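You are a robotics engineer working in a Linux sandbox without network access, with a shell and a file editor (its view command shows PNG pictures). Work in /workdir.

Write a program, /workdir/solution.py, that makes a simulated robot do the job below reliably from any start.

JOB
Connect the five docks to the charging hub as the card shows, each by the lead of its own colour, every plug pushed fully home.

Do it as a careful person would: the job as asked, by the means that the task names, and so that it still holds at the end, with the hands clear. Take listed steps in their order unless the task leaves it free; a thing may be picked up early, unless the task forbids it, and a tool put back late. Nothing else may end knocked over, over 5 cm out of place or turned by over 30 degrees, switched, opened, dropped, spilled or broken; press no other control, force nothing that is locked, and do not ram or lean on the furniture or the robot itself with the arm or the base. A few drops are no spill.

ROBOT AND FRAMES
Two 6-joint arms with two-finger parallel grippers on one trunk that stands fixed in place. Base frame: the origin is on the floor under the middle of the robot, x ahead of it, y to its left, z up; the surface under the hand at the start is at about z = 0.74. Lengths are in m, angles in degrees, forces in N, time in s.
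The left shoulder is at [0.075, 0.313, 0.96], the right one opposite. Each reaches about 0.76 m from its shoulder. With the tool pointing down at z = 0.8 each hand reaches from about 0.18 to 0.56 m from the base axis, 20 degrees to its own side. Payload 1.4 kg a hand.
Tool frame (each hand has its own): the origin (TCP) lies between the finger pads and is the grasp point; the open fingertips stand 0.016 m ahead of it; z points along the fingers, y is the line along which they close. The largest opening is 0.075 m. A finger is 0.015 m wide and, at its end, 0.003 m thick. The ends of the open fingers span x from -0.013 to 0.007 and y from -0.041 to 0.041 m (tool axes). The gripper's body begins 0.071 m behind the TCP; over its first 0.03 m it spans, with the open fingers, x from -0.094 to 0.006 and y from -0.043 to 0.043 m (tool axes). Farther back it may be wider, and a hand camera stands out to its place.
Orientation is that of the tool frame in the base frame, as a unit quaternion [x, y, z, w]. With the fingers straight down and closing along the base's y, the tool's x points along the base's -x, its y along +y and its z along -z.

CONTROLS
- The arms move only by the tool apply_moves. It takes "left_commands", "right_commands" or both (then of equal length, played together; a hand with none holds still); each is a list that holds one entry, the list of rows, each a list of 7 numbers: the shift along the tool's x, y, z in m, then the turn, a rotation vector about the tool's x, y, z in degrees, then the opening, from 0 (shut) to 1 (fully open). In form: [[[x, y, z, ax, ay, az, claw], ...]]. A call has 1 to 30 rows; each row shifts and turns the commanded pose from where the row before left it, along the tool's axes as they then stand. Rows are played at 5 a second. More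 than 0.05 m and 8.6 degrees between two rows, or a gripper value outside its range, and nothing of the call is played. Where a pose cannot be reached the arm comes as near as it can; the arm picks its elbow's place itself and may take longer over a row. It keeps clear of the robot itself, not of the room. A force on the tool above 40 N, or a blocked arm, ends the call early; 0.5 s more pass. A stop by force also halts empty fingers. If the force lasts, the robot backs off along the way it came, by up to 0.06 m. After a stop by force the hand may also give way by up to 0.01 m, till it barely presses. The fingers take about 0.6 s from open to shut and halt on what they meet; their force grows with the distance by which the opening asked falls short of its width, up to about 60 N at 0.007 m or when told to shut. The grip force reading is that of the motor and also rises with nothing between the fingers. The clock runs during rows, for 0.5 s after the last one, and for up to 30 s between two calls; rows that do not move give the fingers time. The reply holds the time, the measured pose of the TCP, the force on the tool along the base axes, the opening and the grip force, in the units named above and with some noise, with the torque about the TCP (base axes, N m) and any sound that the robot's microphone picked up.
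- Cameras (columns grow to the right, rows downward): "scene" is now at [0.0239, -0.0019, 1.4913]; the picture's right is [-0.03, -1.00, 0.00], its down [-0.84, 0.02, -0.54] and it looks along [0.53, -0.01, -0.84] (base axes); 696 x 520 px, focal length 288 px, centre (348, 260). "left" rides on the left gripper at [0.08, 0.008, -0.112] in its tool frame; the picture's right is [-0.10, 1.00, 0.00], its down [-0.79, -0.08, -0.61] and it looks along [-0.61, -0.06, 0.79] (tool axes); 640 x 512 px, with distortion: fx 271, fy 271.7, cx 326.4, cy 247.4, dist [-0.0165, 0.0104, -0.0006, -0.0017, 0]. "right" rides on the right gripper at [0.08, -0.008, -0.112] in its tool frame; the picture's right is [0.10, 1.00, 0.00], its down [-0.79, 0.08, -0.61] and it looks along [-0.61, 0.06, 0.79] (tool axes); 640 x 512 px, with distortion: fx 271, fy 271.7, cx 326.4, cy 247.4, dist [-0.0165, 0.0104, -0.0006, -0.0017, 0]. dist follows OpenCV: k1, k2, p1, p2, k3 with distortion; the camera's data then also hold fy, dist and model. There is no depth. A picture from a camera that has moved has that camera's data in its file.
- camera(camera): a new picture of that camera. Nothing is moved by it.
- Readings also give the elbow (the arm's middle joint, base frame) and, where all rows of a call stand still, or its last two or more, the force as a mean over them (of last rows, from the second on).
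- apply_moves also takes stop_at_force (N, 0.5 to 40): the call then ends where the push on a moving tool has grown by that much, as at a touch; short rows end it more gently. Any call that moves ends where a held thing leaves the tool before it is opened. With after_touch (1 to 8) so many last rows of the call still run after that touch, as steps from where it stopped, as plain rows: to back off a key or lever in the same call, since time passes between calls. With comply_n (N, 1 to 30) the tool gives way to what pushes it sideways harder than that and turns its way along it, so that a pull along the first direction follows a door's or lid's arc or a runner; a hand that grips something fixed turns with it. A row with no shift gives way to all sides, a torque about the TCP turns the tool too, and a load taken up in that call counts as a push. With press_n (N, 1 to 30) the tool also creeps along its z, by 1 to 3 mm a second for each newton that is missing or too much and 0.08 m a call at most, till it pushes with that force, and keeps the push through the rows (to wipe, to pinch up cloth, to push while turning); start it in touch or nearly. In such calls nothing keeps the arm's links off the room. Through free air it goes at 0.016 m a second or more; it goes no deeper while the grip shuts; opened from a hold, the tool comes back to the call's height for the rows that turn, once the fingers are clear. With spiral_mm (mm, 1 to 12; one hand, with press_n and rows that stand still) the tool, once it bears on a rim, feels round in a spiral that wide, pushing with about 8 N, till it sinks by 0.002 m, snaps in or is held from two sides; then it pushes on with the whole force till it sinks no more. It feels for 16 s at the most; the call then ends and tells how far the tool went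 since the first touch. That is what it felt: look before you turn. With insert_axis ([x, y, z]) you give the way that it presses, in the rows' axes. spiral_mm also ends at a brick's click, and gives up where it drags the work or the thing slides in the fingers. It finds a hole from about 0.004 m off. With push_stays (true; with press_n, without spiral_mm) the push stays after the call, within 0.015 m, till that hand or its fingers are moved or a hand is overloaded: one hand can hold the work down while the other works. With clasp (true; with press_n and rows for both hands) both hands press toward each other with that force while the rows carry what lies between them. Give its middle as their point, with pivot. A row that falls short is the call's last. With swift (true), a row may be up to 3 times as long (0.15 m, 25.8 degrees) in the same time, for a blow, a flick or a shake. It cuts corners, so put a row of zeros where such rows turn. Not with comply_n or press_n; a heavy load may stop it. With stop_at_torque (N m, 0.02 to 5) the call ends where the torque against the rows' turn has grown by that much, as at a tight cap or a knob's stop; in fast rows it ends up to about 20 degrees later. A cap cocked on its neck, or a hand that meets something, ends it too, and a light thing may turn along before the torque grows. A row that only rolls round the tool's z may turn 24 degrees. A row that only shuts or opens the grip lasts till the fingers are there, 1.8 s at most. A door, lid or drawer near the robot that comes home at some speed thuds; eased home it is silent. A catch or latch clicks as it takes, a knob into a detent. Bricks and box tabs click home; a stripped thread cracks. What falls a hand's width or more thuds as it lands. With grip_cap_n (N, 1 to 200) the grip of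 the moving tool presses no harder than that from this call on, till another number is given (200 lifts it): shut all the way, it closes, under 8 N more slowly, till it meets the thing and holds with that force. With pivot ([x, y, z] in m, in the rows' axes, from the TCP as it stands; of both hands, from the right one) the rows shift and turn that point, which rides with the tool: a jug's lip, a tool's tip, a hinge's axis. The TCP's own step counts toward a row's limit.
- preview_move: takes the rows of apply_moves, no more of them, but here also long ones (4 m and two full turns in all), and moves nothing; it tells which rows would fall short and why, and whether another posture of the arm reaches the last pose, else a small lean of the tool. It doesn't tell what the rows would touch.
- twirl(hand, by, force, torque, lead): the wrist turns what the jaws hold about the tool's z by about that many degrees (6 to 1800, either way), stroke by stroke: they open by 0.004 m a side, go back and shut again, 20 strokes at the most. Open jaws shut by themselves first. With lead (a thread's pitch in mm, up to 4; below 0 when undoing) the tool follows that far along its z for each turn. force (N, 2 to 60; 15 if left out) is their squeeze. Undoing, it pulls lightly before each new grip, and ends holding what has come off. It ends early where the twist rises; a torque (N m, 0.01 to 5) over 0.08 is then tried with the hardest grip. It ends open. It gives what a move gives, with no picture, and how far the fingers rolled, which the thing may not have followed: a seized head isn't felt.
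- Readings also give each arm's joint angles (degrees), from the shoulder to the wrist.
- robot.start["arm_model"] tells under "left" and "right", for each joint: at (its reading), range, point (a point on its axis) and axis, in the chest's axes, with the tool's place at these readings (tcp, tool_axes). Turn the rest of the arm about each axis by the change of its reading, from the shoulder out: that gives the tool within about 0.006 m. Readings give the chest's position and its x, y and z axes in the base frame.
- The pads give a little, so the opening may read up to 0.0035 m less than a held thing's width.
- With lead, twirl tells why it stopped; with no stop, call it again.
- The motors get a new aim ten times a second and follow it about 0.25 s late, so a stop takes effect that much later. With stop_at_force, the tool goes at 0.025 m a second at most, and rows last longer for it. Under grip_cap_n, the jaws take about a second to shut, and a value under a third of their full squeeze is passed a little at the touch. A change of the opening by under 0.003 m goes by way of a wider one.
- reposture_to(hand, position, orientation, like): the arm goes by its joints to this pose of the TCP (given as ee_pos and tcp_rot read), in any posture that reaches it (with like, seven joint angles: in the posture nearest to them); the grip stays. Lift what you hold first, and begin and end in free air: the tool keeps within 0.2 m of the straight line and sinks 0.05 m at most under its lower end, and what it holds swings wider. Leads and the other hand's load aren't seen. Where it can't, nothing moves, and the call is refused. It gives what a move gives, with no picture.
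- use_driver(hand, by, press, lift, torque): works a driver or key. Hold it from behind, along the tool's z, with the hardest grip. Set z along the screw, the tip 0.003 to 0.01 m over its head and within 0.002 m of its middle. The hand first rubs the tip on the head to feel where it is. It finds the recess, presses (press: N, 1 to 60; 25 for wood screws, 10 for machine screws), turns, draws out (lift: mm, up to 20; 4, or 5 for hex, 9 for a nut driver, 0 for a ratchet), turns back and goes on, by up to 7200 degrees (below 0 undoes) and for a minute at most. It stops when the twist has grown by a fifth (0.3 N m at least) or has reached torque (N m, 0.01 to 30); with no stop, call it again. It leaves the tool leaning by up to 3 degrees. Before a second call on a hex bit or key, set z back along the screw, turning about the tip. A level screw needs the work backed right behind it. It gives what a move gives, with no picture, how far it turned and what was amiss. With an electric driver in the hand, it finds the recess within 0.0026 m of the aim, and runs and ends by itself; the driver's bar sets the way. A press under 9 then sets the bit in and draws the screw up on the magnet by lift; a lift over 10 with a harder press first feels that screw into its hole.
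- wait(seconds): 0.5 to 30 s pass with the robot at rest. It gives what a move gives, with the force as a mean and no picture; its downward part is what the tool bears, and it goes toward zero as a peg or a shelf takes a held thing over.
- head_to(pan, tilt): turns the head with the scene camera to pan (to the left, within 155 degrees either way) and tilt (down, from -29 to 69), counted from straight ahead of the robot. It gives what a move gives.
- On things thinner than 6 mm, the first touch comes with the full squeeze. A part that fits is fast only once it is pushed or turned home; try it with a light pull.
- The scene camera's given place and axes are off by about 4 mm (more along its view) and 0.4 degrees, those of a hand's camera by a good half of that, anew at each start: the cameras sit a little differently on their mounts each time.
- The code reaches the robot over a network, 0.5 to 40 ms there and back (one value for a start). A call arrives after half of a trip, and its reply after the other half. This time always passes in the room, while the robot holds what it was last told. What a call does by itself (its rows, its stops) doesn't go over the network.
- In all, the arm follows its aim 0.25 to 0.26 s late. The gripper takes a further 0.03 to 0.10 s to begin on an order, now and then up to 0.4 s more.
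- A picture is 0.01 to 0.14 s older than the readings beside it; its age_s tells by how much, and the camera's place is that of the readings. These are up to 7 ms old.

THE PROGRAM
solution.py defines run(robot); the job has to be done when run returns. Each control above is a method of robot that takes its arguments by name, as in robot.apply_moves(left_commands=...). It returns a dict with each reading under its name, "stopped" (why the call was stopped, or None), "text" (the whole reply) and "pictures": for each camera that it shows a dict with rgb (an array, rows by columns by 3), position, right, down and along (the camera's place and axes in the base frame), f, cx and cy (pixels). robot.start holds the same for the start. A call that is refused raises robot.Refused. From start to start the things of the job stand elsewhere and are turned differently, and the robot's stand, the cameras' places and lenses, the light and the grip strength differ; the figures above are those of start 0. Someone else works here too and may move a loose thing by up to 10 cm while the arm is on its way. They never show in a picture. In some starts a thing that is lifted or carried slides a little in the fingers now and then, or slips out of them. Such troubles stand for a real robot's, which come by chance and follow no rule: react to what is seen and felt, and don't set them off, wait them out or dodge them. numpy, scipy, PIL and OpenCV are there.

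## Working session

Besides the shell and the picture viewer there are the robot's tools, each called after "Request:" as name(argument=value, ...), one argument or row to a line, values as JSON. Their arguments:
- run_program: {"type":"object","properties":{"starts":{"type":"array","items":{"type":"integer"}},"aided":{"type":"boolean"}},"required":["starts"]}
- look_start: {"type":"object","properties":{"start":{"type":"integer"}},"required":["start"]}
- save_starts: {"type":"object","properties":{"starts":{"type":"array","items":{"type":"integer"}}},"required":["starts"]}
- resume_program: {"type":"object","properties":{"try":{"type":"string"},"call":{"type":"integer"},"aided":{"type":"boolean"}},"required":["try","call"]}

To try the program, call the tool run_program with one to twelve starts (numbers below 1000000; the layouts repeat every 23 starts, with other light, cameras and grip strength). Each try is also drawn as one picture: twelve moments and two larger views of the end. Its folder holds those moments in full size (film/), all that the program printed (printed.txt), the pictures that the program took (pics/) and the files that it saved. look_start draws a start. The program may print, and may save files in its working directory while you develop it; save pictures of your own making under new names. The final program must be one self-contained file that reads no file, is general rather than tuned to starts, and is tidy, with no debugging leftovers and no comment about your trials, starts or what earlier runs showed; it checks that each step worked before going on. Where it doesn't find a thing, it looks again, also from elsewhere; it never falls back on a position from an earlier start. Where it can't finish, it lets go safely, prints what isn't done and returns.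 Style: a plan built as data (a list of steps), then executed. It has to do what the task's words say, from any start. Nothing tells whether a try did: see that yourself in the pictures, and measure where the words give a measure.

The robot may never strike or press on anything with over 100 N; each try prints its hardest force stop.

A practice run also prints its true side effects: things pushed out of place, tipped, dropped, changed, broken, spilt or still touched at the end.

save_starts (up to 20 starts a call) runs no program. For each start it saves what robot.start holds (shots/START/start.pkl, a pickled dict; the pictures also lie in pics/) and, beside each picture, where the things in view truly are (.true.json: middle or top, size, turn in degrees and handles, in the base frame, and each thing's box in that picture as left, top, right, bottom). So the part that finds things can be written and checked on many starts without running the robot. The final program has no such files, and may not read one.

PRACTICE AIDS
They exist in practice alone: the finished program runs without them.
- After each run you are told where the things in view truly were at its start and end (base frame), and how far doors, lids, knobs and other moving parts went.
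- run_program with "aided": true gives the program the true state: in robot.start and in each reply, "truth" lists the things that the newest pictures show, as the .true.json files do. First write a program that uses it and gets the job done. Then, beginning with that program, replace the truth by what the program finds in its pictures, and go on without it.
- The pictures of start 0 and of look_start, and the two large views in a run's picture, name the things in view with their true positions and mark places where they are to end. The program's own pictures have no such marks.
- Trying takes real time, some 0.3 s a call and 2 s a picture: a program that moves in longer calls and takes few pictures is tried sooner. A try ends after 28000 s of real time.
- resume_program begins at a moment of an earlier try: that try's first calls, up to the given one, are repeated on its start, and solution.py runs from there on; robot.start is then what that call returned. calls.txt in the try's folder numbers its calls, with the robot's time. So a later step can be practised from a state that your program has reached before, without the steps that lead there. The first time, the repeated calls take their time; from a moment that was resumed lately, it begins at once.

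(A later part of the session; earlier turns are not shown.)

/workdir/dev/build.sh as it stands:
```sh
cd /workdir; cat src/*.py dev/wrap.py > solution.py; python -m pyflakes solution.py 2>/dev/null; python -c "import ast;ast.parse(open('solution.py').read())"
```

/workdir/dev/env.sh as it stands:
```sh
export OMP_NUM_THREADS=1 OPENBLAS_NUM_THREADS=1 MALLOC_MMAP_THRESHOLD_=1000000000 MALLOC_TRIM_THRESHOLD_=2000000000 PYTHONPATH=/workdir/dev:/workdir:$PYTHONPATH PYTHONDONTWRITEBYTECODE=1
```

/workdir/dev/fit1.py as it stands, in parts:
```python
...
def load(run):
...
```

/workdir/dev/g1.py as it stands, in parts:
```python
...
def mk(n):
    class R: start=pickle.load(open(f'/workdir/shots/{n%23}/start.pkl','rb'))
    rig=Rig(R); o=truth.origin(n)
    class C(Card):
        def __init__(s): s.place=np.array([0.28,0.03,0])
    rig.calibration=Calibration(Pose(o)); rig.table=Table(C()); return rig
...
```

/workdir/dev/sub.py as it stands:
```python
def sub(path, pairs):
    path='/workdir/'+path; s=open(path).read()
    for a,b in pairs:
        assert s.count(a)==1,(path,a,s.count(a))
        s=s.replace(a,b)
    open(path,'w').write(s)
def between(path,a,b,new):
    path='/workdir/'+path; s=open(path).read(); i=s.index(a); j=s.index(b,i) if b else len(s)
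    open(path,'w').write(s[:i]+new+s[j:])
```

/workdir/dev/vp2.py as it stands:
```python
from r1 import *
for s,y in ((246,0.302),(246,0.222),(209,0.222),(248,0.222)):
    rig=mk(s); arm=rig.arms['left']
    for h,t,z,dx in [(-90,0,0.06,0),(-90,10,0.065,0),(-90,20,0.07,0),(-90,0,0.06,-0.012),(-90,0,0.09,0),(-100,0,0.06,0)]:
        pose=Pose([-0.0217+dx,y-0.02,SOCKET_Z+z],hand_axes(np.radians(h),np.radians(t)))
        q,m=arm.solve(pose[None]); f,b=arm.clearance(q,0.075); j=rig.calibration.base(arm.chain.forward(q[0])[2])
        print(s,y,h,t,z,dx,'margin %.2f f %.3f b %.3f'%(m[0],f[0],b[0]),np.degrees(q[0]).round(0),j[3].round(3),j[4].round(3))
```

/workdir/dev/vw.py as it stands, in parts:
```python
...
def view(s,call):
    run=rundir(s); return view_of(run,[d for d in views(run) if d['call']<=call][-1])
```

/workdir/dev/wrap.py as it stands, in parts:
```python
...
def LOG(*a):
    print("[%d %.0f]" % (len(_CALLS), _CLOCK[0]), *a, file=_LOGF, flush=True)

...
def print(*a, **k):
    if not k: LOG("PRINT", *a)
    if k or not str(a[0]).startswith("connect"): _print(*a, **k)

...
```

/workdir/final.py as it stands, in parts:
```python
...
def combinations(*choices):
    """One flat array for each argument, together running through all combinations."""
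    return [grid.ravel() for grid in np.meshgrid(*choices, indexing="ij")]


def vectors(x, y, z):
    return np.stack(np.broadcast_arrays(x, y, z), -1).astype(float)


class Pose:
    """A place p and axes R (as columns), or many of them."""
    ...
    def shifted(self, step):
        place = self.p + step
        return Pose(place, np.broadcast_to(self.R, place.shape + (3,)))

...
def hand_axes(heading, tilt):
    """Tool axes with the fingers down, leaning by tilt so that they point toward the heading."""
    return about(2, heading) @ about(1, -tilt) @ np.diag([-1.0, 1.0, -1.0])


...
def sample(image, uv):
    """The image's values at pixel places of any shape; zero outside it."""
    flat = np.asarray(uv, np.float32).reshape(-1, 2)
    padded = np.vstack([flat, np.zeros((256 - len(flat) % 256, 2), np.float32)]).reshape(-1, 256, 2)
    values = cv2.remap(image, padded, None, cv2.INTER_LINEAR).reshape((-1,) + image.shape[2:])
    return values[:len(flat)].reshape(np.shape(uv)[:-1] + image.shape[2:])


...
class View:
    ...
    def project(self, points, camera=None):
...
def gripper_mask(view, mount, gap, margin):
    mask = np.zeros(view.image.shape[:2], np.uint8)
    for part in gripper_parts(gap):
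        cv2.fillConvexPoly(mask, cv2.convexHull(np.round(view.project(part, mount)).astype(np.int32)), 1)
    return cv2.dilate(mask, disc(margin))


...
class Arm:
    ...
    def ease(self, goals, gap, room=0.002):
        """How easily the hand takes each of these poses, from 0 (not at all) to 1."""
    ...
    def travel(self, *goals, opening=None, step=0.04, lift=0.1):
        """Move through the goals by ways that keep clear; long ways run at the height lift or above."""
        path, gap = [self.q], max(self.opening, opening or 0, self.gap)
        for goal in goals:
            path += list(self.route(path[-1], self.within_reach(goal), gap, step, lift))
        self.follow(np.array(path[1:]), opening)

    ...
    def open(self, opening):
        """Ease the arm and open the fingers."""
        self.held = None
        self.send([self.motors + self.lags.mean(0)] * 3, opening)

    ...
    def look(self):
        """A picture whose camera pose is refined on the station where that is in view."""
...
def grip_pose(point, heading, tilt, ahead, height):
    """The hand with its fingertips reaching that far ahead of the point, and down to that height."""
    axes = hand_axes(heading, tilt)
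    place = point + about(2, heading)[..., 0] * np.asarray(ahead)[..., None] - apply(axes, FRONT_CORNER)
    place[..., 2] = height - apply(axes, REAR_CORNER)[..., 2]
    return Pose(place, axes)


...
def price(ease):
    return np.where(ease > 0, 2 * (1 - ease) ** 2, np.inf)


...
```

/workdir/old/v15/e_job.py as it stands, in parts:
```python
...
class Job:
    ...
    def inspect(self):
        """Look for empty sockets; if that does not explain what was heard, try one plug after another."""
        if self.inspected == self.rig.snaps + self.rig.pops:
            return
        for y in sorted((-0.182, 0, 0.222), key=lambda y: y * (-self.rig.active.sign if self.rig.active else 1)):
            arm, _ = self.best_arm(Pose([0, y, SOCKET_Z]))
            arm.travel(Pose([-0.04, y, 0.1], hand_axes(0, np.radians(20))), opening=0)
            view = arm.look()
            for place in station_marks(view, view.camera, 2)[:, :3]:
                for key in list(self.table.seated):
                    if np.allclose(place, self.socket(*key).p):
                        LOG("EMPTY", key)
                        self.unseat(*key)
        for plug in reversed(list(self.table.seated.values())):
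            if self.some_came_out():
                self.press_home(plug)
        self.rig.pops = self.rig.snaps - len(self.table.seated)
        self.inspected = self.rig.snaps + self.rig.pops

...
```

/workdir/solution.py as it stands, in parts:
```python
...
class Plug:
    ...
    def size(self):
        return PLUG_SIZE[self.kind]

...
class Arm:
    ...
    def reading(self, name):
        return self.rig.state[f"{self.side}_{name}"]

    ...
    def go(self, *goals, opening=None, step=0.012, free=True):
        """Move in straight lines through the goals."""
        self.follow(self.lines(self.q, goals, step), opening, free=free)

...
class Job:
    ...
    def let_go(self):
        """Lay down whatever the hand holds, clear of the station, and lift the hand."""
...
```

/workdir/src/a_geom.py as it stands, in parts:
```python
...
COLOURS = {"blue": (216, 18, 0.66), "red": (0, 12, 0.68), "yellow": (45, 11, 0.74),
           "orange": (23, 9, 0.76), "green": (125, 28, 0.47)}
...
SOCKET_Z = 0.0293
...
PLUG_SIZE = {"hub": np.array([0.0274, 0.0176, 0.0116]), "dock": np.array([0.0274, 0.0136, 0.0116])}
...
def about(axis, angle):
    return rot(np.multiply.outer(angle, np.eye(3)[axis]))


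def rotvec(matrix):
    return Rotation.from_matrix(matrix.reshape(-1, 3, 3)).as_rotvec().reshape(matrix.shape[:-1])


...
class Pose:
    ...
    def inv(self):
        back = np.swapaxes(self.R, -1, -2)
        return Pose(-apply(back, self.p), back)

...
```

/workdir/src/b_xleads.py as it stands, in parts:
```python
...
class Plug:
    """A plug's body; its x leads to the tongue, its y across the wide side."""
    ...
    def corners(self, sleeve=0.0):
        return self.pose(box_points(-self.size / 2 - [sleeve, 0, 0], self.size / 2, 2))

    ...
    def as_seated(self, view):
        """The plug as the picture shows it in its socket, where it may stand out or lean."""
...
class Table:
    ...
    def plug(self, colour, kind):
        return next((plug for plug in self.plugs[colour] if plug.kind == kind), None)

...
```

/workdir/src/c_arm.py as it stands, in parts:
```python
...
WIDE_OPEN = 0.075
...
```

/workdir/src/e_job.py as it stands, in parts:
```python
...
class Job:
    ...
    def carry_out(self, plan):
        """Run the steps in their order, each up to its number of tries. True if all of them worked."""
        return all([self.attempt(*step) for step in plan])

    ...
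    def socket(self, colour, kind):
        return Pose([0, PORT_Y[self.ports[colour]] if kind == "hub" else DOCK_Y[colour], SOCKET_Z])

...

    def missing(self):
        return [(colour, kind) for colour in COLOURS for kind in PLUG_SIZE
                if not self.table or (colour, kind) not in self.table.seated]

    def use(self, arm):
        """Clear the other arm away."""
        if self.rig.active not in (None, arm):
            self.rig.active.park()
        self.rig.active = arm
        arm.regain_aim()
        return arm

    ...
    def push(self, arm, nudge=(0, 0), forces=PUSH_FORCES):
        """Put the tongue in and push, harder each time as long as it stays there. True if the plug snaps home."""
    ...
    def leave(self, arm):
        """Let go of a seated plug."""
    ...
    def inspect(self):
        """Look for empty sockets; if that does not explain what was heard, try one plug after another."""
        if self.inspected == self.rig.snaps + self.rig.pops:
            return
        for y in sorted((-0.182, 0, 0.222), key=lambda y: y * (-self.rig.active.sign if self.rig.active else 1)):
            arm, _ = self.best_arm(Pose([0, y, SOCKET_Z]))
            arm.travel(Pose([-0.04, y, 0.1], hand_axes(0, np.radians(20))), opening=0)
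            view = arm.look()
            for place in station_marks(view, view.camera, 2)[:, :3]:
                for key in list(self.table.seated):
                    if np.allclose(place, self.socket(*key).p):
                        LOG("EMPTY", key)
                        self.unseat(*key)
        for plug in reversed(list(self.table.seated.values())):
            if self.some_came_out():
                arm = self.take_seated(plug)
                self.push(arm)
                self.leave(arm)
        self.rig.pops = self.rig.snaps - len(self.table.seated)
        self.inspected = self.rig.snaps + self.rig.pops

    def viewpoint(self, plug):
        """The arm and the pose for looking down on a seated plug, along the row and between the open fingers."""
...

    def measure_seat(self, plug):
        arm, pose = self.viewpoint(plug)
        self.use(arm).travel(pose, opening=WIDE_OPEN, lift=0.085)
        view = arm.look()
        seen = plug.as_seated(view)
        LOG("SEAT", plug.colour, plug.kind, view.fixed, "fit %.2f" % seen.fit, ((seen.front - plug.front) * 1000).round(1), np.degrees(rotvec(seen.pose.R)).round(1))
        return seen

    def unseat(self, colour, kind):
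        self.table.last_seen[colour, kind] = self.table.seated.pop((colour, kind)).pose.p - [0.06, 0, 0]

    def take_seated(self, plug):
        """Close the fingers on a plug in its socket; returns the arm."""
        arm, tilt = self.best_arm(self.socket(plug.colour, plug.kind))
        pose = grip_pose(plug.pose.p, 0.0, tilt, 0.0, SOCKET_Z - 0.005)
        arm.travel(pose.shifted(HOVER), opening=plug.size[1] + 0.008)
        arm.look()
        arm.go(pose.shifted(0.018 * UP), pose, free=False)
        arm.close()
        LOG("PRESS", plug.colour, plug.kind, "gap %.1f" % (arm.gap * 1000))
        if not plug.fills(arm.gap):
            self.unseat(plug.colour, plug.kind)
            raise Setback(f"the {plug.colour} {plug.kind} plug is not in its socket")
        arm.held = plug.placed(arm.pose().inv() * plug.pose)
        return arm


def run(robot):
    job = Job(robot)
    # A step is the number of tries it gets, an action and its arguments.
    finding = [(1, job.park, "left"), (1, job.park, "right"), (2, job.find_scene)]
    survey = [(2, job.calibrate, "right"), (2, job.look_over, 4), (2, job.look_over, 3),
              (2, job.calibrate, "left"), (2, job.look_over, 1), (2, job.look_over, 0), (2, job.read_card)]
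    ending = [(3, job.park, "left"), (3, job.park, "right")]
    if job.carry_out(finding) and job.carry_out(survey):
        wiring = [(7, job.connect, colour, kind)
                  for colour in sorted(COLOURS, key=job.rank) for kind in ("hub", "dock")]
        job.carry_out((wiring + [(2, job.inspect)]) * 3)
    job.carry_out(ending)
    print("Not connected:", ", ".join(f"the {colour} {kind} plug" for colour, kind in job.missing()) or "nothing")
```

```bash
cd /workdir; . dev/env.sh; cat dev/sub.py; cat dev/r1.py; sed -n 1,80p src/b_view.py
```

```text
def sub(path, pairs):
    path='/workdir/'+path; s=open(path).read()
    for a,b in pairs:
        assert s.count(a)==1,(path,a,s.count(a))
        s=s.replace(a,b)
    open(path,'w').write(s)
def between(path,a,b,new):
    path='/workdir/'+path; s=open(path).read(); i=s.index(a); j=s.index(b,i) if b else len(s)
    open(path,'w').write(s[:i]+new+s[j:])
from g1 import *
import sys,time
D=pickle.load(open('/workdir/dev/drags.pkl','rb'))
BGR=dict(blue=(255,80,0),red=(0,0,230),yellow=(0,200,230),orange=(0,120,255),green=(0,160,0))
def draw(t,hold=None,title=''):
    im=np.full(t.cells.shape[:2]+(3,),235.)
    for c,m in t.cables.items(): im=im*(1-m[...,None])+m[...,None]*np.array(BGR[c])
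    im=im.astype(np.uint8); px=lambda p:np.round(t.cell(np.array(p))).astype(np.int32)
    for c,(lo,hi) in station_boxes().items(): cv2.rectangle(im,tuple(map(int,px(lo))),tuple(map(int,px(hi))),BGR.get(c,(0,0,0)),1)
    for p in sum(t.plugs.values(),[])+list(t.seated.values()): cv2.fillConvexPoly(im,cv2.convexHull(px(p.corners())),BGR[p.colour]); cv2.circle(im,tuple(map(int,px(p.pose([0.017,0,0])))),2,(0,0,0),-1)
    if hold and hold.purpose:
        a=hold.pose(REAR_CORNER); b=hold.end(REAR_CORNER) if hold.end else a
        cv2.arrowedLine(im,tuple(map(int,px(a))),tuple(map(int,px(b))),(200,0,200),1,tipLength=0.1)
    im=np.ascontiguousarray(im[:280][::-1,::-1]); cv2.putText(im,title,(3,14),0,0.45,(0,0,0),1); return im
if __name__=='__main__':
  ims=[]
  for k in map(int,sys.argv[1:]):
    d=D[k]; rig=mk(d['s']); t=rig.table; t.cables=d['cables']
    for c,kind,p,R in d['plugs']: t.plugs[c].append(Plug(c,kind,Pose(p,R)))
    for c,kind,p,R in d['seated']: t.seated[c,kind]=Plug(c,kind,Pose(p,R))
    pl=Planner(rig,d['colour'],d['kind'],Pose(d['socket'])); t0=time.time()
    h=min((pl.to_rake(a,t.plug(d['colour'],d['kind'])) for a in rig.arms.values()),key=lambda h:h.cost); t1=time.time()-t0
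    hh=pl.choose(0)
    ti=lambda P:'t%.0f h%.0f'%(np.degrees(np.arccos(-P.R[2,2])),np.degrees(np.arctan2(-P.R[0,1],P.R[1,1])))
    title='%d %d:%d %s%s c%.1f '%(k,d['s'],d['call'],d['colour'][0],d['kind'][0],h.cost)+(ti(h.pose)+' > '+ti(h.end) if h.purpose else '')+' | %s %.1f  %.1fs'%(hh.purpose,hh.cost,t1)
    ims.append(draw(t,h,title))
  while len(ims)%3: ims.append(0*ims[0])
  cv2.imwrite('/workdir/dev/v.png',np.vstack([np.hstack(ims[i:i+3]) for i in range(0,len(ims),3)]))

# ---------------------------------------------------------------- pictures

def sample(image, uv):
    """The image's values at pixel places of any shape; zero outside it."""
    flat = np.asarray(uv, np.float32).reshape(-1, 2)
    padded = np.vstack([flat, np.zeros((256 - len(flat) % 256, 2), np.float32)]).reshape(-1, 256, 2)
    values = cv2.remap(image, padded, None, cv2.INTER_LINEAR).reshape((-1,) + image.shape[2:])
    return values[:len(flat)].reshape(np.shape(uv)[:-1] + image.shape[2:])


def disc(radius):
    return cv2.getStructuringElement(cv2.MORPH_ELLIPSE, (2 * int(radius) + 1,) * 2)


def draw_strokes(strokes, width, half, pitch):
    """Strokes (mm) as an image of 2 * half mm a side with pixels of pitch mm."""
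    fine = 4
    count = [int(round(h / pitch)) for h in half]
    image = np.zeros(((2 * count[1] + 1) * fine, (2 * count[0] + 1) * fine), np.uint8)
    for stroke in strokes:
        line = (np.array(stroke) * [1, -1] / pitch + count) * fine + (fine - 1) / 2
        cv2.polylines(image, [np.round(line * 16).astype(np.int32)], False, 255,
                      int(round(width / pitch * fine)), cv2.LINE_AA, 4)
    return cv2.resize(image.astype(np.float32), None, fx=1 / fine, fy=1 / fine, interpolation=cv2.INTER_AREA)


def best_match(patch, template):
    """Score and sub-pixel offset (from the patch's middle) of the template's best place."""
    scores = cv2.matchTemplate(patch, template, cv2.TM_CCOEFF_NORMED)
    j, i = np.unravel_index(scores.argmax(), scores.shape)
    if not (0 < j < scores.shape[0] - 1 and 0 < i < scores.shape[1] - 1):
        return 0.0, np.zeros(2)
    peaks = [0.5 * (a - c) / (a - 2 * b + c - 1e-9) for a, b, c in (scores[j, i - 1:i + 2], scores[j - 1:j + 2, i])]
    return scores[j, i], np.array([i, j]) + peaks - (np.array(scores.shape[::-1]) - 1) / 2


class View:
    """One picture, white-balanced, with its camera."""

    def __init__(self, picture):
        axes = np.array([picture["right"], picture["down"], picture["along"]]).T
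        self.camera = Pose(picture["position"], Rotation.from_matrix(axes).as_matrix())
        self.lens = np.array([[picture["f"], 0, picture["cx"]], [0, picture.get("fy", picture["f"]), picture["cy"]],
                              [0, 0, 1.0]])
        self.dist = np.array(picture.get("dist", np.zeros(5)), float)
        image = picture["rgb"].astype(np.float32)
        pixels = image[::4, ::4].reshape(-1, 3)
        high, low = pixels.max(1), pixels.min(1)
        grey = pixels[(high > 80) & (high < 245) & (high - low < 0.22 * high)]
        if len(grey) > 200:
            image /= np.median(grey / grey.mean(1, keepdims=True), axis=0)
        self.image = image
        self.hsv = cv2.cvtColor(image / 255, cv2.COLOR_RGB2HSV)
        # Where the red is overexposed, warm colours read too yellow.
        self.hsv[..., 0] -= 6 * np.clip((picture["rgb"][..., 0] - 244.0) / 8, 0, 1)
        self.size = np.array(image.shape[1::-1])
        self.blocked = np.zeros(image.shape[:2], np.uint8)
        self.maps = {}

    def colour(self, name):
        """How surely each pixel has this colour, from 0 to 1."""
        if name not in self.maps:
            hue, width, saturation = COLOURS[name]
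            off = np.abs((self.hsv[..., 0] - hue + 180) % 360 - 180)
            self.maps[name] = (np.clip((1.25 * width - off) / (0.5 * width), 0, 1)
                               * np.clip((self.hsv[..., 1] / saturation - 0.3) / 0.5, 0, 1)
                               * np.clip((self.hsv[..., 2] - 0.06) / 0.08, 0, 1))
        return self.maps[name]

    def project(self, points, camera=None):
        c = (camera or self.camera).local(points)
        depth = np.maximum(c[..., 2], 1e-4)
        x, y = np.clip(c[..., 0] / depth, -20, 20), np.clip(c[..., 1] / depth, -20, 20)
        r2 = np.minimum(x * x + y * y, 4)
        k1, k2, p1, p2, k3 = self.dist
        gain = 1 + r2 * (k1 + r2 * (k2 + r2 * k3))
        u = x * gain + 2 * p1 * x * y + p2 * (r2 + 2 * x * x)
        v = y * gain + p1 * (r2 + 2 * y * y) + 2 * p2 * x * y
        return np.stack([self.lens[0, 0] * u + self.lens[0, 2], self.lens[1, 1] * v + self.lens[1, 2]], -1)
```

```bash
cd /workdir; . dev/env.sh; cd dev; cat sd1.py vw.py show.py; python vp2.py; ls ../runs | tail -20
```

```text
# crops of a seated plug in all later hand views
from vw import *
import sys
s,colour,kind,first=sys.argv[1],sys.argv[2],sys.argv[3],int(sys.argv[4]); run=rundir(s); ims=[]
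PORTS={'blue':2,'red':1,'yellow':4,'green':5,'orange':3}
p=np.array([0,PORT_Y[PORTS[colour]] if kind=='hub' else DOCK_Y[colour],SOCKET_Z]); size=PLUG_SIZE[kind]
for d in views(run):
    if d['call']<first: continue
    v=view_of(run,d); uv=v.project(p-[0.012,0,0])
    if not v.shows(uv[None],15)[0]: continue
    k=int(0.035/v.pixel_size(p)); z=300/(2*k); M=np.array([[-z,0,150+z*uv[0]],[0,-z,150+z*uv[1]]])
    im=cv2.warpAffine(raw(run,d['call'])['rgb'][...,::-1],M,(300,300),flags=cv2.INTER_CUBIC)
    for c in v.project(Plug(colour,kind,Pose(p-[size[0]/2,0,0])).corners()): cv2.circle(im,tuple(np.round(M@np.r_[c,1]).astype(int)),1,(255,0,255),-1)
    cv2.putText(im,'%d %s'%(d['call'],d['fixed']),(3,14),0,0.5,(255,0,255),1); ims.append(im)
ims=ims[:12]
while len(ims)%4: ims.append(0*ims[0])
cv2.imwrite('v.png',np.vstack([np.hstack(ims[i:i+4]) for i in range(0,len(ims),4)]))
# helpers: a recorded hand view with its refined camera
from g1 import *
def views(run):
    f=open(run+'/views.pkl','rb'); D=[]
    while True:
        try: D.append(pickle.load(f))
        except EOFError: break
    return D
_C={}
def rundir(s): return sorted(glob.glob('/workdir/runs/*_start%s'%s))[-1]
def raw(run,call):
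    if run not in _C:
        calls=load_calls(run)[1]; P=[f for n,f in sorted((int(os.path.basename(f).split('_')[0]),f) for f in glob.glob(run+'/pics/*.png')) if n]
        idx=[i+1 for i,c in enumerate(calls) if c[2].get('pictures')]; _C[run]=(calls,dict(zip(idx,P)))
    calls,files=_C[run]; pic=dict(next(iter(calls[call-1][2]['pictures'].values()))); pic['rgb']=cv2.imread(files[call])[...,::-1].copy(); return pic
def view_of(run,d):
    v=View(raw(run,d['call'])); v.camera=Pose(*d['camera']); v.tool=Pose(*d['tool']); v.blocked=gripper_mask(v,Pose(*d['mount']),d['gap'],4); return v
def view(s,call):
    run=rundir(s); return view_of(run,[d for d in views(run) if d['call']<=call][-1])
# show.py scale cols crop run:call ... (nearest picture at or before the call; scene pics with s)
from lib import load_calls
C={}
import sys,glob,os,cv2,numpy as np
sc,cols,crop=float(sys.argv[1]),int(sys.argv[2]),sys.argv[3]; ims=[]
for a in sys.argv[4:]:
    if ':' in a: r,a=a.split(':'); run=sorted(glob.glob(f'/workdir/runs/*_start{r}'))[-1] if '_' not in r else glob.glob(f'/workdir/runs/{r}*')[0]
    if a.startswith('f'): f=sorted(glob.glob(run+'/film/*.png'))[int(a[1:])]
    else:
        P=[f for n,f in sorted((int(os.path.basename(f).split('_')[0]),f) for f in glob.glob(run+'/pics/*.png')) if n]
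        if run not in C: C[run]=[i+1 for i,c in enumerate(load_calls(run)[1]) if c[2].get('pictures')]
        k=max(i for i,n in enumerate(C[run]) if n<=int(a)); f=P[k]; a=str(C[run][k])
    im=cv2.imread(f)
    if 'scene' not in f and 'film' not in f: im=im[::-1,::-1]
    if crop!='-': x0,y0,x1,y1=map(int,crop.split(',')); im=im[y0:y1,x0:x1]
    im=np.ascontiguousarray(cv2.resize(im,None,fx=sc,fy=sc,interpolation=cv2.INTER_CUBIC if sc>1 else cv2.INTER_AREA))
    cv2.putText(im,run.split('start')[1]+':'+a+' '+os.path.basename(f)[:-4].split('_')[1],(3,14),0,0.5,(255,0,255),1); ims.append(im)
h=max(i.shape[0] for i in ims); w=max(i.shape[1] for i in ims)
ims=[cv2.copyMakeBorder(i,0,h-i.shape[0],0,w-i.shape[1],0) for i in ims]
while len(ims)%cols: ims.append(np.zeros_like(ims[0]))
cv2.imwrite('/workdir/dev/v.png',np.vstack([np.hstack(ims[i:i+cols]) for i in range(0,len(ims),cols)]))
246 0.302 -90 0 0.06 0 margin 0.59 f 0.011 b -0.007 [ 18.  39.  87.  54.  90. -72.] [-0.022  0.238  0.33 ] [0.016 0.226 0.256]
246 0.302 -90 10 0.065 0 margin 0.63 f 0.011 b 0.005 [ 14.  36.  90.  52.  80. -75.] [-0.025  0.268  0.34 ] [0.016 0.258 0.267]
246 0.302 -90 20 0.07 0 margin 0.66 f 0.012 b -0.001 [ 10.  34.  92.  50.  70. -79.] [-0.026  0.298  0.345] [0.017 0.29  0.273]
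246 0.302 -90 0 0.06 -0.012 margin 0.62 f 0.023 b 0.005 [ 19.  37.  91.  52.  90. -71.] [-0.034  0.238  0.33 ] [0.004 0.225 0.256]
246 0.302 -90 0 0.09 0 margin 0.49 f 0.011 b 0.006 [ 18.  37.  84.  60.  90. -72.] [-0.022  0.238  0.36 ] [0.016 0.226 0.286]
246 0.302 -100 0 0.06 0 margin 0.61 f 0.018 b 0.001 [ 19.  37.  90.  53.  90. -81.] [-0.029  0.239  0.33 ] [0.008 0.226 0.256]
246 0.222 -90 0 0.06 0 margin 0.50 f 0.011 b -0.004 [ 28.  46.  75.  59.  90. -62.] [-0.022  0.158  0.33 ] [0.013 0.139 0.256]
246 0.222 -90 10 0.065 0 margin 0.60 f 0.011 b 0.005 [ 25.  41.  81.  54.  81. -65.] [-0.027  0.19   0.34 ] [0.014 0.171 0.269]
246 0.222 -90 20 0.07 0 margin 0.68 f 0.012 b 0.004 [ 21.  37.  86.  49.  71. -68.] [-0.031  0.221  0.344] [0.015 0.204 0.276]
246 0.222 -90 0 0.06 -0.012 margin 0.53 f 0.023 b 0.008 [ 29.  44.  79.  57.  90. -61.] [-0.034  0.158  0.33 ] [0.001 0.139 0.256]
246 0.222 -90 0 0.09 0 margin 0.40 f 0.011 b 0.008 [ 28.  44.  71.  65.  90. -62.] [-0.022  0.158  0.36 ] [0.013 0.139 0.286]
246 0.222 -100 0 0.06 0 margin 0.52 f 0.018 b 0.003 [ 28.  44.  78.  58.  90. -72.] [-0.029  0.159  0.33 ] [0.005 0.14  0.256]
209 0.222 -90 0 0.06 0 margin 0.14 f 0.011 b -0.004 [ 30.  70.  30.  80.  90. -60.] [-0.022  0.158  0.33 ] [0.012 0.138 0.256]
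209 0.222 -90 10 0.065 0 margin 0.35 f 0.011 b 0.005 [ 27.  59.  48.  68.  81. -62.] [-0.027  0.19   0.339] [0.013 0.169 0.269]
209 0.222 -90 20 0.07 0 margin 0.49 f 0.012 b 0.005 [ 24.  53.  59.  60.  72. -64.] [-0.032  0.222  0.344] [0.014 0.201 0.277]
209 0.222 -90 0 0.06 -0.012 margin 0.23 f 0.023 b 0.008 [ 31.  64.  42.  75.  90. -59.] [-0.034  0.158  0.33 ] [0.    0.138 0.256]
209 0.222 -90 0 0.09 0 margin -0.11 f 0.014 b -0.004 [ 30.  74.  20.  88.  90. -60.] [-0.018  0.156  0.332] [0.013 0.138 0.257]
209 0.222 -100 0 0.06 0 margin 0.21 f 0.018 b 0.004 [ 31.  65.  39.  76.  90. -69.] [-0.029  0.159  0.33 ] [0.005 0.139 0.256]
248 0.222 -90 0 0.06 0 margin 0.26 f 0.011 b -0.000 [ 38.  62.  44.  73.  90. -52.] [-0.022  0.158  0.33 ] [0.009 0.134 0.256]
248 0.222 -90 10 0.065 0 margin 0.46 f 0.011 b 0.006 [ 35.  53.  59.  62.  82. -54.] [-0.028  0.192  0.339] [0.01  0.165 0.27 ]
248 0.222 -90 20 0.07 0 margin 0.63 f 0.012 b 0.010 [ 32.  47.  70.  52.  73. -56.] [-0.034  0.225  0.343] [0.011 0.197 0.278]
248 0.222 -90 0 0.06 -0.012 margin 0.31 f 0.023 b 0.012 [ 39.  59.  51.  70.  90. -51.] [-0.034  0.158  0.33 ] [-0.003  0.133  0.256]
248 0.222 -90 0 0.09 0 margin 0.13 f 0.011 b 0.012 [ 38.  63.  37.  80.  90. -52.] [-0.022  0.158  0.36 ] [0.009 0.134 0.286]
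248 0.222 -100 0 0.06 0 margin 0.30 f 0.018 b 0.007 [ 39.  60.  49.  71.  90. -61.] [-0.029  0.159  0.33 ] [0.002 0.134 0.256]
027_start240
027_start241
028_start231
029_start231
030_start231
031_start231
032_start231
033_start231
034_start242
034_start243
034_start244
034_start245
034_start246
034_start247
034_start248
034_start249
034_start250
034_start251
034_start252
034_start254
```

```bash
cd /workdir; . dev/env.sh; cd dev; python - <<'E'
from sub import *
between('src/e_job.py','    def viewpoint(self, plug):','    def measure_seat','''    def viewpoint(self, plug):
        """The arm and the pose for looking down on a seated plug along the row of sockets."""
        heading, tilt, back = combinations(np.radians([-90, 90]), np.radians([0, 10, 20, 30, 40]), (0.008, 0.02, 0.032))
        poses = Pose(plug.pose.p + vectors(-back, 0.02 * np.sin(heading), 0.06 + 0.03 * tilt), hand_axes(heading, tilt))
        arms = list(self.rig.arms.values())
        costs = np.array([price(arm.ease(poses, WIDE_OPEN)) + 0.5 * (arm is not self.rig.active) for arm in arms])
        number, best = np.unravel_index((costs + 2 * tilt + 20 * back).argmin(), costs.shape)
        LOG("viewpoint", arms[number].side, np.degrees([heading[best], tilt[best]]), back[best], "%.1f" % costs[number, best])
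        return arms[number], poses[best]

''')
E
cat g1.py | head -40; sh build.sh; cat > vp.py <<'E'
from r1 import *
import r1
from vw import *
v0=view(250,60)
for s in (250,248,209,246,243):
    rig=mk(s); job=Job.__new__(Job); job.rig=rig; job.table=rig.table; job.ports={'blue':2,'red':1,'yellow':4,'green':5,'orange':3}
    for c in COLOURS:
        for k in PLUG_SIZE: job.table.seated[c,k]=Plug(c,k,job.socket(c,k).shifted([-0.0137,0,0]))
    out=[]
    for p in sorted(job.table.seated.values(),key=lambda p:-p.pose.p[1]):
        arm,pose=job.viewpoint(p); rig.active=arm
        v0.camera=pose*arm.mount; m=gripper_mask(v0,arm.mount,0.075,4); uv=v0.project(p.corners())
        out.append('%s h%.0f t%.0f b%.0f e%.1f m%d'%(arm.side[0],np.degrees(np.arctan2(-pose.R[0,1],pose.R[1,1])),np.degrees(np.arccos(-pose.R[2,2])),(p.pose.p[0]-pose.p[0])*1000,arm.ease(pose[None],0.075)[0],sample(m,uv).sum()))
    print(s,' | '.join(out))
E
python vp.py
```

```text
from lib import *
import truth
G={}; exec(''.join(open(f).read() for f in sorted(glob.glob('/workdir/src/*.py'))),G); G['LOG']=lambda *a:None; globals().update({k:v for k,v in G.items() if not k.startswith('__')})
def mk(n):
    class R: start=pickle.load(open(f'/workdir/shots/{n%23}/start.pkl','rb'))
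    rig=Rig(R); o=truth.origin(n)
    class C(Card):
        def __init__(s): s.place=np.array([0.28,0.03,0])
    rig.calibration=Calibration(Pose(o)); rig.table=Table(C()); return rig
def best(rig,p,yaw,skews,leans,aheads,tilts=(0,15,30,42)):
    arm=rig.arms['left' if p[1]>0 else 'right']
    sk,fl,le,ah,ti=combinations(np.radians(skews),(0,np.pi),np.radians(leans),aheads,np.radians(tilts))
    h=wrap(yaw+sk+fl); k=np.abs(h)<2; sk,le,ah,ti,h=sk[k],le[k],ah[k],ti[k],h[k]
    pt=p+np.outer(ah,[np.cos(yaw),np.sin(yaw),0])
    P=grip_pose(pt,h,ti,0.02*np.cos(ti)-0.006,0.001)
    foot=P(REAR_CORNER); Rl=about(2,h)@about(0,le)@about(2,-h)
    P=Pose(foot+apply(Rl,P.p-foot),Rl@P.R)
    op=np.where(ah<-0.01,0.008,0.0176)+0.019*np.abs(np.sin(sk))+0.013
    e=np.minimum(arm.ease(P,op),arm.ease(P.shifted(HOVER),op))
    c=price(e)+2*np.abs(np.sin(sk))+2*np.abs(le)+0.3*(ah<-0.01); i=c.argmin()
    return '   --                 ' if np.isinf(c[i]) else 'e%.2f s%3.0f l%3.0f t%2.0f %s'%(e[i],*np.degrees([sk[i],le[i],ti[i]]),'slv' if ah[i]<-0.01 else '   ')
if __name__=='__main__':
  for n in range(23):
    rig=mk(n); P=truth.plugs(n)
    for c in('red','orange'):
        if (c,'hub') in P: p,y=P[c,'hub']
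        elif (c,'dock') in P: p,y=P[c,'dock']; p=p-[0.084,0,0]
        else: continue
        a=best(rig,p,y,np.arange(-30,31,15),[0],[0])
        if a.strip()!='--' and float(a[1:5])>0.4: continue
        print(n,c[0],(p[:2]*1000).round(),'%4.0f'%np.degrees(y),'|',a,'|',best(rig,p,y,np.arange(-55,56,11),[0],[0,-0.02]),'|',best(rig,p,y,np.arange(-55,56,11),[-20,-10,0,10,20],[0,-0.02]))
250 l h90 t0 b8 e0.9 m0 | l h-90 t10 b32 e0.9 m0 | l h-90 t0 b8 e1.0 m0 | l h-90 t0 b8 e1.0 m0 | l h-90 t0 b8 e1.0 m0 | l h-90 t10 b8 e1.0 m0 | l h-90 t10 b20 e1.0 m0 | l h-90 t20 b8 e0.8 m0 | r h90 t0 b8 e1.0 m0 | r h-90 t0 b20 e0.8 m0
248 l h90 t0 b20 e0.7 m0 | l h-90 t0 b32 e0.8 m0 | l h-90 t10 b32 e1.0 m0 | r h-90 t0 b8 e0.5 m0 | r h-90 t0 b8 e0.8 m0 | r h-90 t0 b8 e1.0 m0 | r h90 t0 b8 e1.0 m0 | r h90 t0 b8 e1.0 m0 | r h90 t0 b8 e0.7 m0 | r h-90 t0 b8 e1.0 m0
209 l h90 t0 b20 e0.8 m0 | l h-90 t0 b32 e0.6 m0 | l h-90 t20 b32 e1.0 m0 | r h90 t10 b32 e1.0 m0 | r h-90 t0 b8 e0.5 m0 | r h-90 t0 b8 e0.8 m0 | r h90 t0 b8 e1.0 m0 | r h90 t0 b8 e1.0 m0 | r h90 t0 b8 e0.9 m0 | r h-90 t0 b8 e0.9 m0
246 l h90 t0 b20 e0.9 m0 | l h-90 t0 b32 e0.6 m0 | l h-90 t0 b8 e1.0 m0 | l h-90 t10 b8 e0.7 m0 | l h-90 t20 b8 e1.0 m0 | r h90 t0 b20 e0.9 m0 | r h90 t0 b8 e1.0 m0 | r h90 t0 b8 e1.0 m0 | r h90 t0 b8 e1.0 m0 | r h-90 t0 b8 e0.7 m0
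243 l h90 t0 b20 e0.9 m0 | l h-90 t0 b32 e0.6 m0 | l h-90 t0 b8 e1.0 m0 | l h-90 t10 b8 e0.7 m0 | l h-90 t20 b8 e1.0 m0 | r h90 t0 b20 e0.9 m0 | r h90 t0 b8 e1.0 m0 | r h90 t0 b8 e1.0 m0 | r h90 t0 b8 e1.0 m0 | r h-90 t0 b8 e0.7 m0
```

```bash
cd /workdir; . dev/env.sh; cd dev; python - <<'E'
from sub import *
between('src/e_job.py','    def measure_seat(self, plug):','    def unseat','''    def make_sure(self, colour, kind):
        """Look at a seated plug, and press it home again if a cable has drawn it out or askew. True if it was home."""
        plug = self.table.seated.get((colour, kind))
        if not plug:
            return True
        arm, pose = self.viewpoint(plug)
        self.use(arm).travel(pose, opening=WIDE_OPEN, lift=0.085)
        view = arm.look()
        seen = plug.as_seated(view)
        LOG("SEAT", colour, kind, view.fixed, "fit %.2f" % seen.fit, ((seen.front - plug.front) * 1000).round(1), np.degrees(rotvec(seen.pose.R)).round(1))
        if seen.fit > 0.3 and (plug.front - seen.front)[0] < 0.0012 and abs(seen.pose.yaw) < 0.1:
            return True
        self.press_home(seen if seen.fit > 0.3 else plug)
        return False

    def press_home(self, plug):
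        arm = self.take_seated(plug)
        self.push(arm)
        self.leave(arm)
        self.rig.pops = max(self.rig.pops, self.rig.snaps - len(self.table.seated))

''')
sub('src/e_job.py',[('''                arm = self.take_seated(plug)
                self.push(arm)
                self.leave(arm)
        self.rig.pops =''','''                self.press_home(plug)
        self.rig.pops ='''),
('grip_pose(plug.pose.p, 0.0, tilt, 0.0, SOCKET_Z - 0.005)','grip_pose(plug.pose.p, plug.pose.yaw, tilt, 0.0, SOCKET_Z - 0.005)'),
('''        job.carry_out((wiring + [(2, job.inspect)]) * 3)
''','''        checking = [(3, job.make_sure, colour, kind) for colour, kind in job.from_left_to_right()]
        job.carry_out((wiring + [(2, job.inspect)]) * 2 + checking + wiring + [(2, job.inspect)])
'''),
('''    def missing(self):''','''    def from_left_to_right(self):
        return sorted(product(COLOURS, PLUG_SIZE), key=lambda key: -self.socket(*key).p[1])

    def missing(self):''')])
E
sed -n 1,40p ../src/a_geom.py; cat ../runs/034_start243/printed.txt | head -30; python - <<'E'
import json,glob
f=sorted(glob.glob('/workdir/shots/3/pics/*scene*.true.json'))[0]
d=json.load(open(f)); print(str(d)[:1500])
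E
```

```text
from collections import namedtuple
from contextlib import suppress
from itertools import permutations

import numpy as np
import cv2
from scipy.sparse.csgraph import dijkstra
from scipy.spatial.transform import Rotation

TABLE_Z = 0.74
UP = np.array([0.0, 0.0, 1.0])

# Hue, its half-width and the saturation of each colour.
COLOURS = {"blue": (216, 18, 0.66), "red": (0, 12, 0.68), "yellow": (45, 11, 0.74),
           "orange": (23, 9, 0.76), "green": (125, 28, 0.47)}

# The charging station in its own frame: the origin is at the foot of the hub's front face,
# x leads into the sockets, y to the left.
DOCK_Y = {"blue": 0.302, "red": 0.222, "yellow": 0.142, "orange": -0.142, "green": -0.222}
PORT_Y = {1: 0.064, 2: 0.032, 3: 0.0, 4: -0.032, 5: -0.064}
DOCK_SIZE = np.array([0.109, 0.0653, 0.0454])
HUB_SIZE = np.array([0.08, 0.18, 0.056])
DOCK_ROUNDING = 0.0032
SOCKET_Z = 0.0293
DIGIT_Z = 0.0453
DOCK_SOCKET = {"blue": "flat", "red": "flat", "yellow": "round", "orange": "flat", "green": "round"}
TABLE = (np.array([-0.2, -0.55]), np.array([0.5, 0.635]))
WALL_Y = 0.69

# Length, width and height of the plugs' bodies, and how far their metal tongues stand out.
PLUG_SIZE = {"hub": np.array([0.0274, 0.0176, 0.0116]), "dock": np.array([0.0274, 0.0136, 0.0116])}
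PLUG_ROUNDING = 0.0015
LEAD_LENGTH = 0.55
TONGUE = {"wide": 0.0095, "flat": 0.0065, "round": 0.0105}

# Strokes (mm) of the printed digits and of the sockets' rims.
DIGITS = {
    1: [[(-4.3, 3.4), (-0.3, 5.8), (0, 5.8), (0, -5.2)], [(-4.3, -5.4), (3.5, -5.4)]],
    2: [[(-4.1, 3), (-3.1, 5), (-0.4, 5.8), (2.2, 5), (3.1, 2.8), (1.9, 0.7), (-3.1, -3), (-4.3, -5.5), (3.6, -5.5)]],
    3: [[(-4.3, 3.5), (-3, 5.3), (-0.5, 5.8), (2, 5.2), (3, 3.2), (1.7, 1), (-1.1, 0.3), (2, -0.3), (3.4, -2.7),
Not connected: nothing
{'time_s': 0.0, 'things': [{'name': 'blue charging lead', 'centre': [0.515, 0.425, 0.742], 'corners': [[0.568, 0.48, 0.742], [0.491, 0.498, 0.742], [0.455, 0.361, 0.746], [0.536, 0.34, 0.746]], 'top_z': 0.746, 'box': [164, 243, 219, 272]}, {'name': 'blue hub plug', 'centre': [0.448, 0.335, 0.746], 'size': [0.018, 0.012, 0.037], 'yaw': 165.0, 'tilt': 90, 'foot_top_z': [0.74, 0.752], 'box': [208, 269, 219, 277]}, {'name': 'blue dock plug', 'centre': [0.53, 0.315, 0.746], 'size': [0.014, 0.012, 0.034], 'yaw': 165.0, 'tilt': 90, 'foot_top_z': [0.74, 0.752]}, {'name': 'red charging lead', 'centre': [0.664, 0.389, 0.742], 'corners': [[0.719, 0.442, 0.742], [0.651, 0.465, 0.742], [0.601, 0.328, 0.746], [0.681, 0.303, 0.746]], 'top_z': 0.746, 'box': [194, 215, 225, 231]}, {'name': 'red dock plug', 'centre': [0.674, 0.279, 0.746], 'size': [0.014, 0.012, 0.034], 'yaw': 163.0, 'tilt': 90, 'foot_top_z': [0.74, 0.752]}, {'name': 'yellow charging lead', 'centre': [0.346, 0.42, 0.742], 'corners': [[0.391, 0.344, 0.746], [0.381, 0.486, 0.742], [0.304, 0.482, 0.742], [0.307, 0.341, 0.746]], 'top_z': 0.746, 'box': [154, 290, 211, 328]}, {'name': 'yellow hub plug', 'centre': [0.308, 0.314, 0.746], 'size': [0.018, 0.012, 0.037], 'yaw': -178.0, 'tilt': 90, 'foot_top_z': [0.74, 0.752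], 'box': [208, 314, 223, 322]}, {'name': 'yellow dock plug', 'centre': [0.392, 0.317, 0.746], 'size': [0.014, 0.012, 0.038], 'yaw': -178.0, 'tilt': 90, 'foot_top_z': [0.74, 0.752], 'box': [211, 286, 228, 293]}, {'name
```

```bash
cd /workdir; . dev/env.sh; cd dev; python - <<'E'
from sub import *
sub('src/a_geom.py',[('import permutations','import permutations, product')])
E
cat > disturb.py <<'E'

def _truth(job, colour, kind):
    t = getattr(job.rig.robot, "truth", {}).get(f"{colour} {kind} plug")
    return t and (t["centre"], t["yaw"], t["tilt"])
_ms = Job.make_sure
def make_sure(self, colour, kind):
    r = _ms(self, colour, kind)
    LOG("TRUE", colour, kind, r, _truth(self, colour, kind))
    return r
Job.make_sure = make_sure
_co = Job.carry_out
def carry_out(self, plan):
    r = _co(self, plan)
    if len(plan) > 20:
        rng = np.random.default_rng(int(self.rig.calibration.station.p[1] * 1e5) % 1000)
        keys = [k for k in self.from_left_to_right() if k in self.table.seated]
        for k in rng.choice(len(keys), 6, replace=False):
            plug = self.table.seated[keys[k]]
            try:
                arm = self.take_seated(plug)
                out, yaw = rng.choice([0.002, 0.005, 0.008, 0.011]), rng.choice([0, -0.25, 0.25, 0.15])
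                goal = Pose(plug.front - [out, 0, 0], about(2, yaw)) * Pose([-plug.size[0] / 2, 0, 0]) * arm.held.pose.inv()
                arm.go(goal, step=0.002, free=False)
                LOG("DISTURB", keys[k], out, yaw, ((arm.pose() * arm.held.pose).p - plug.pose.p) * 1000, arm.reading("contact_force"))
                self.leave(arm)
            except Setback as e:
                LOG("DISTURB failed", e); self.let_go()
        _co(self, [(3, self.make_sure, *k) for k in self.from_left_to_right()] + [(7, self.connect, *k) for k in self.from_left_to_right()])
    return r
Job.carry_out = carry_out
_CAP = 2600
E
sh build.sh; cat disturb.py >> ../solution.py
```

```text
(no output)
```

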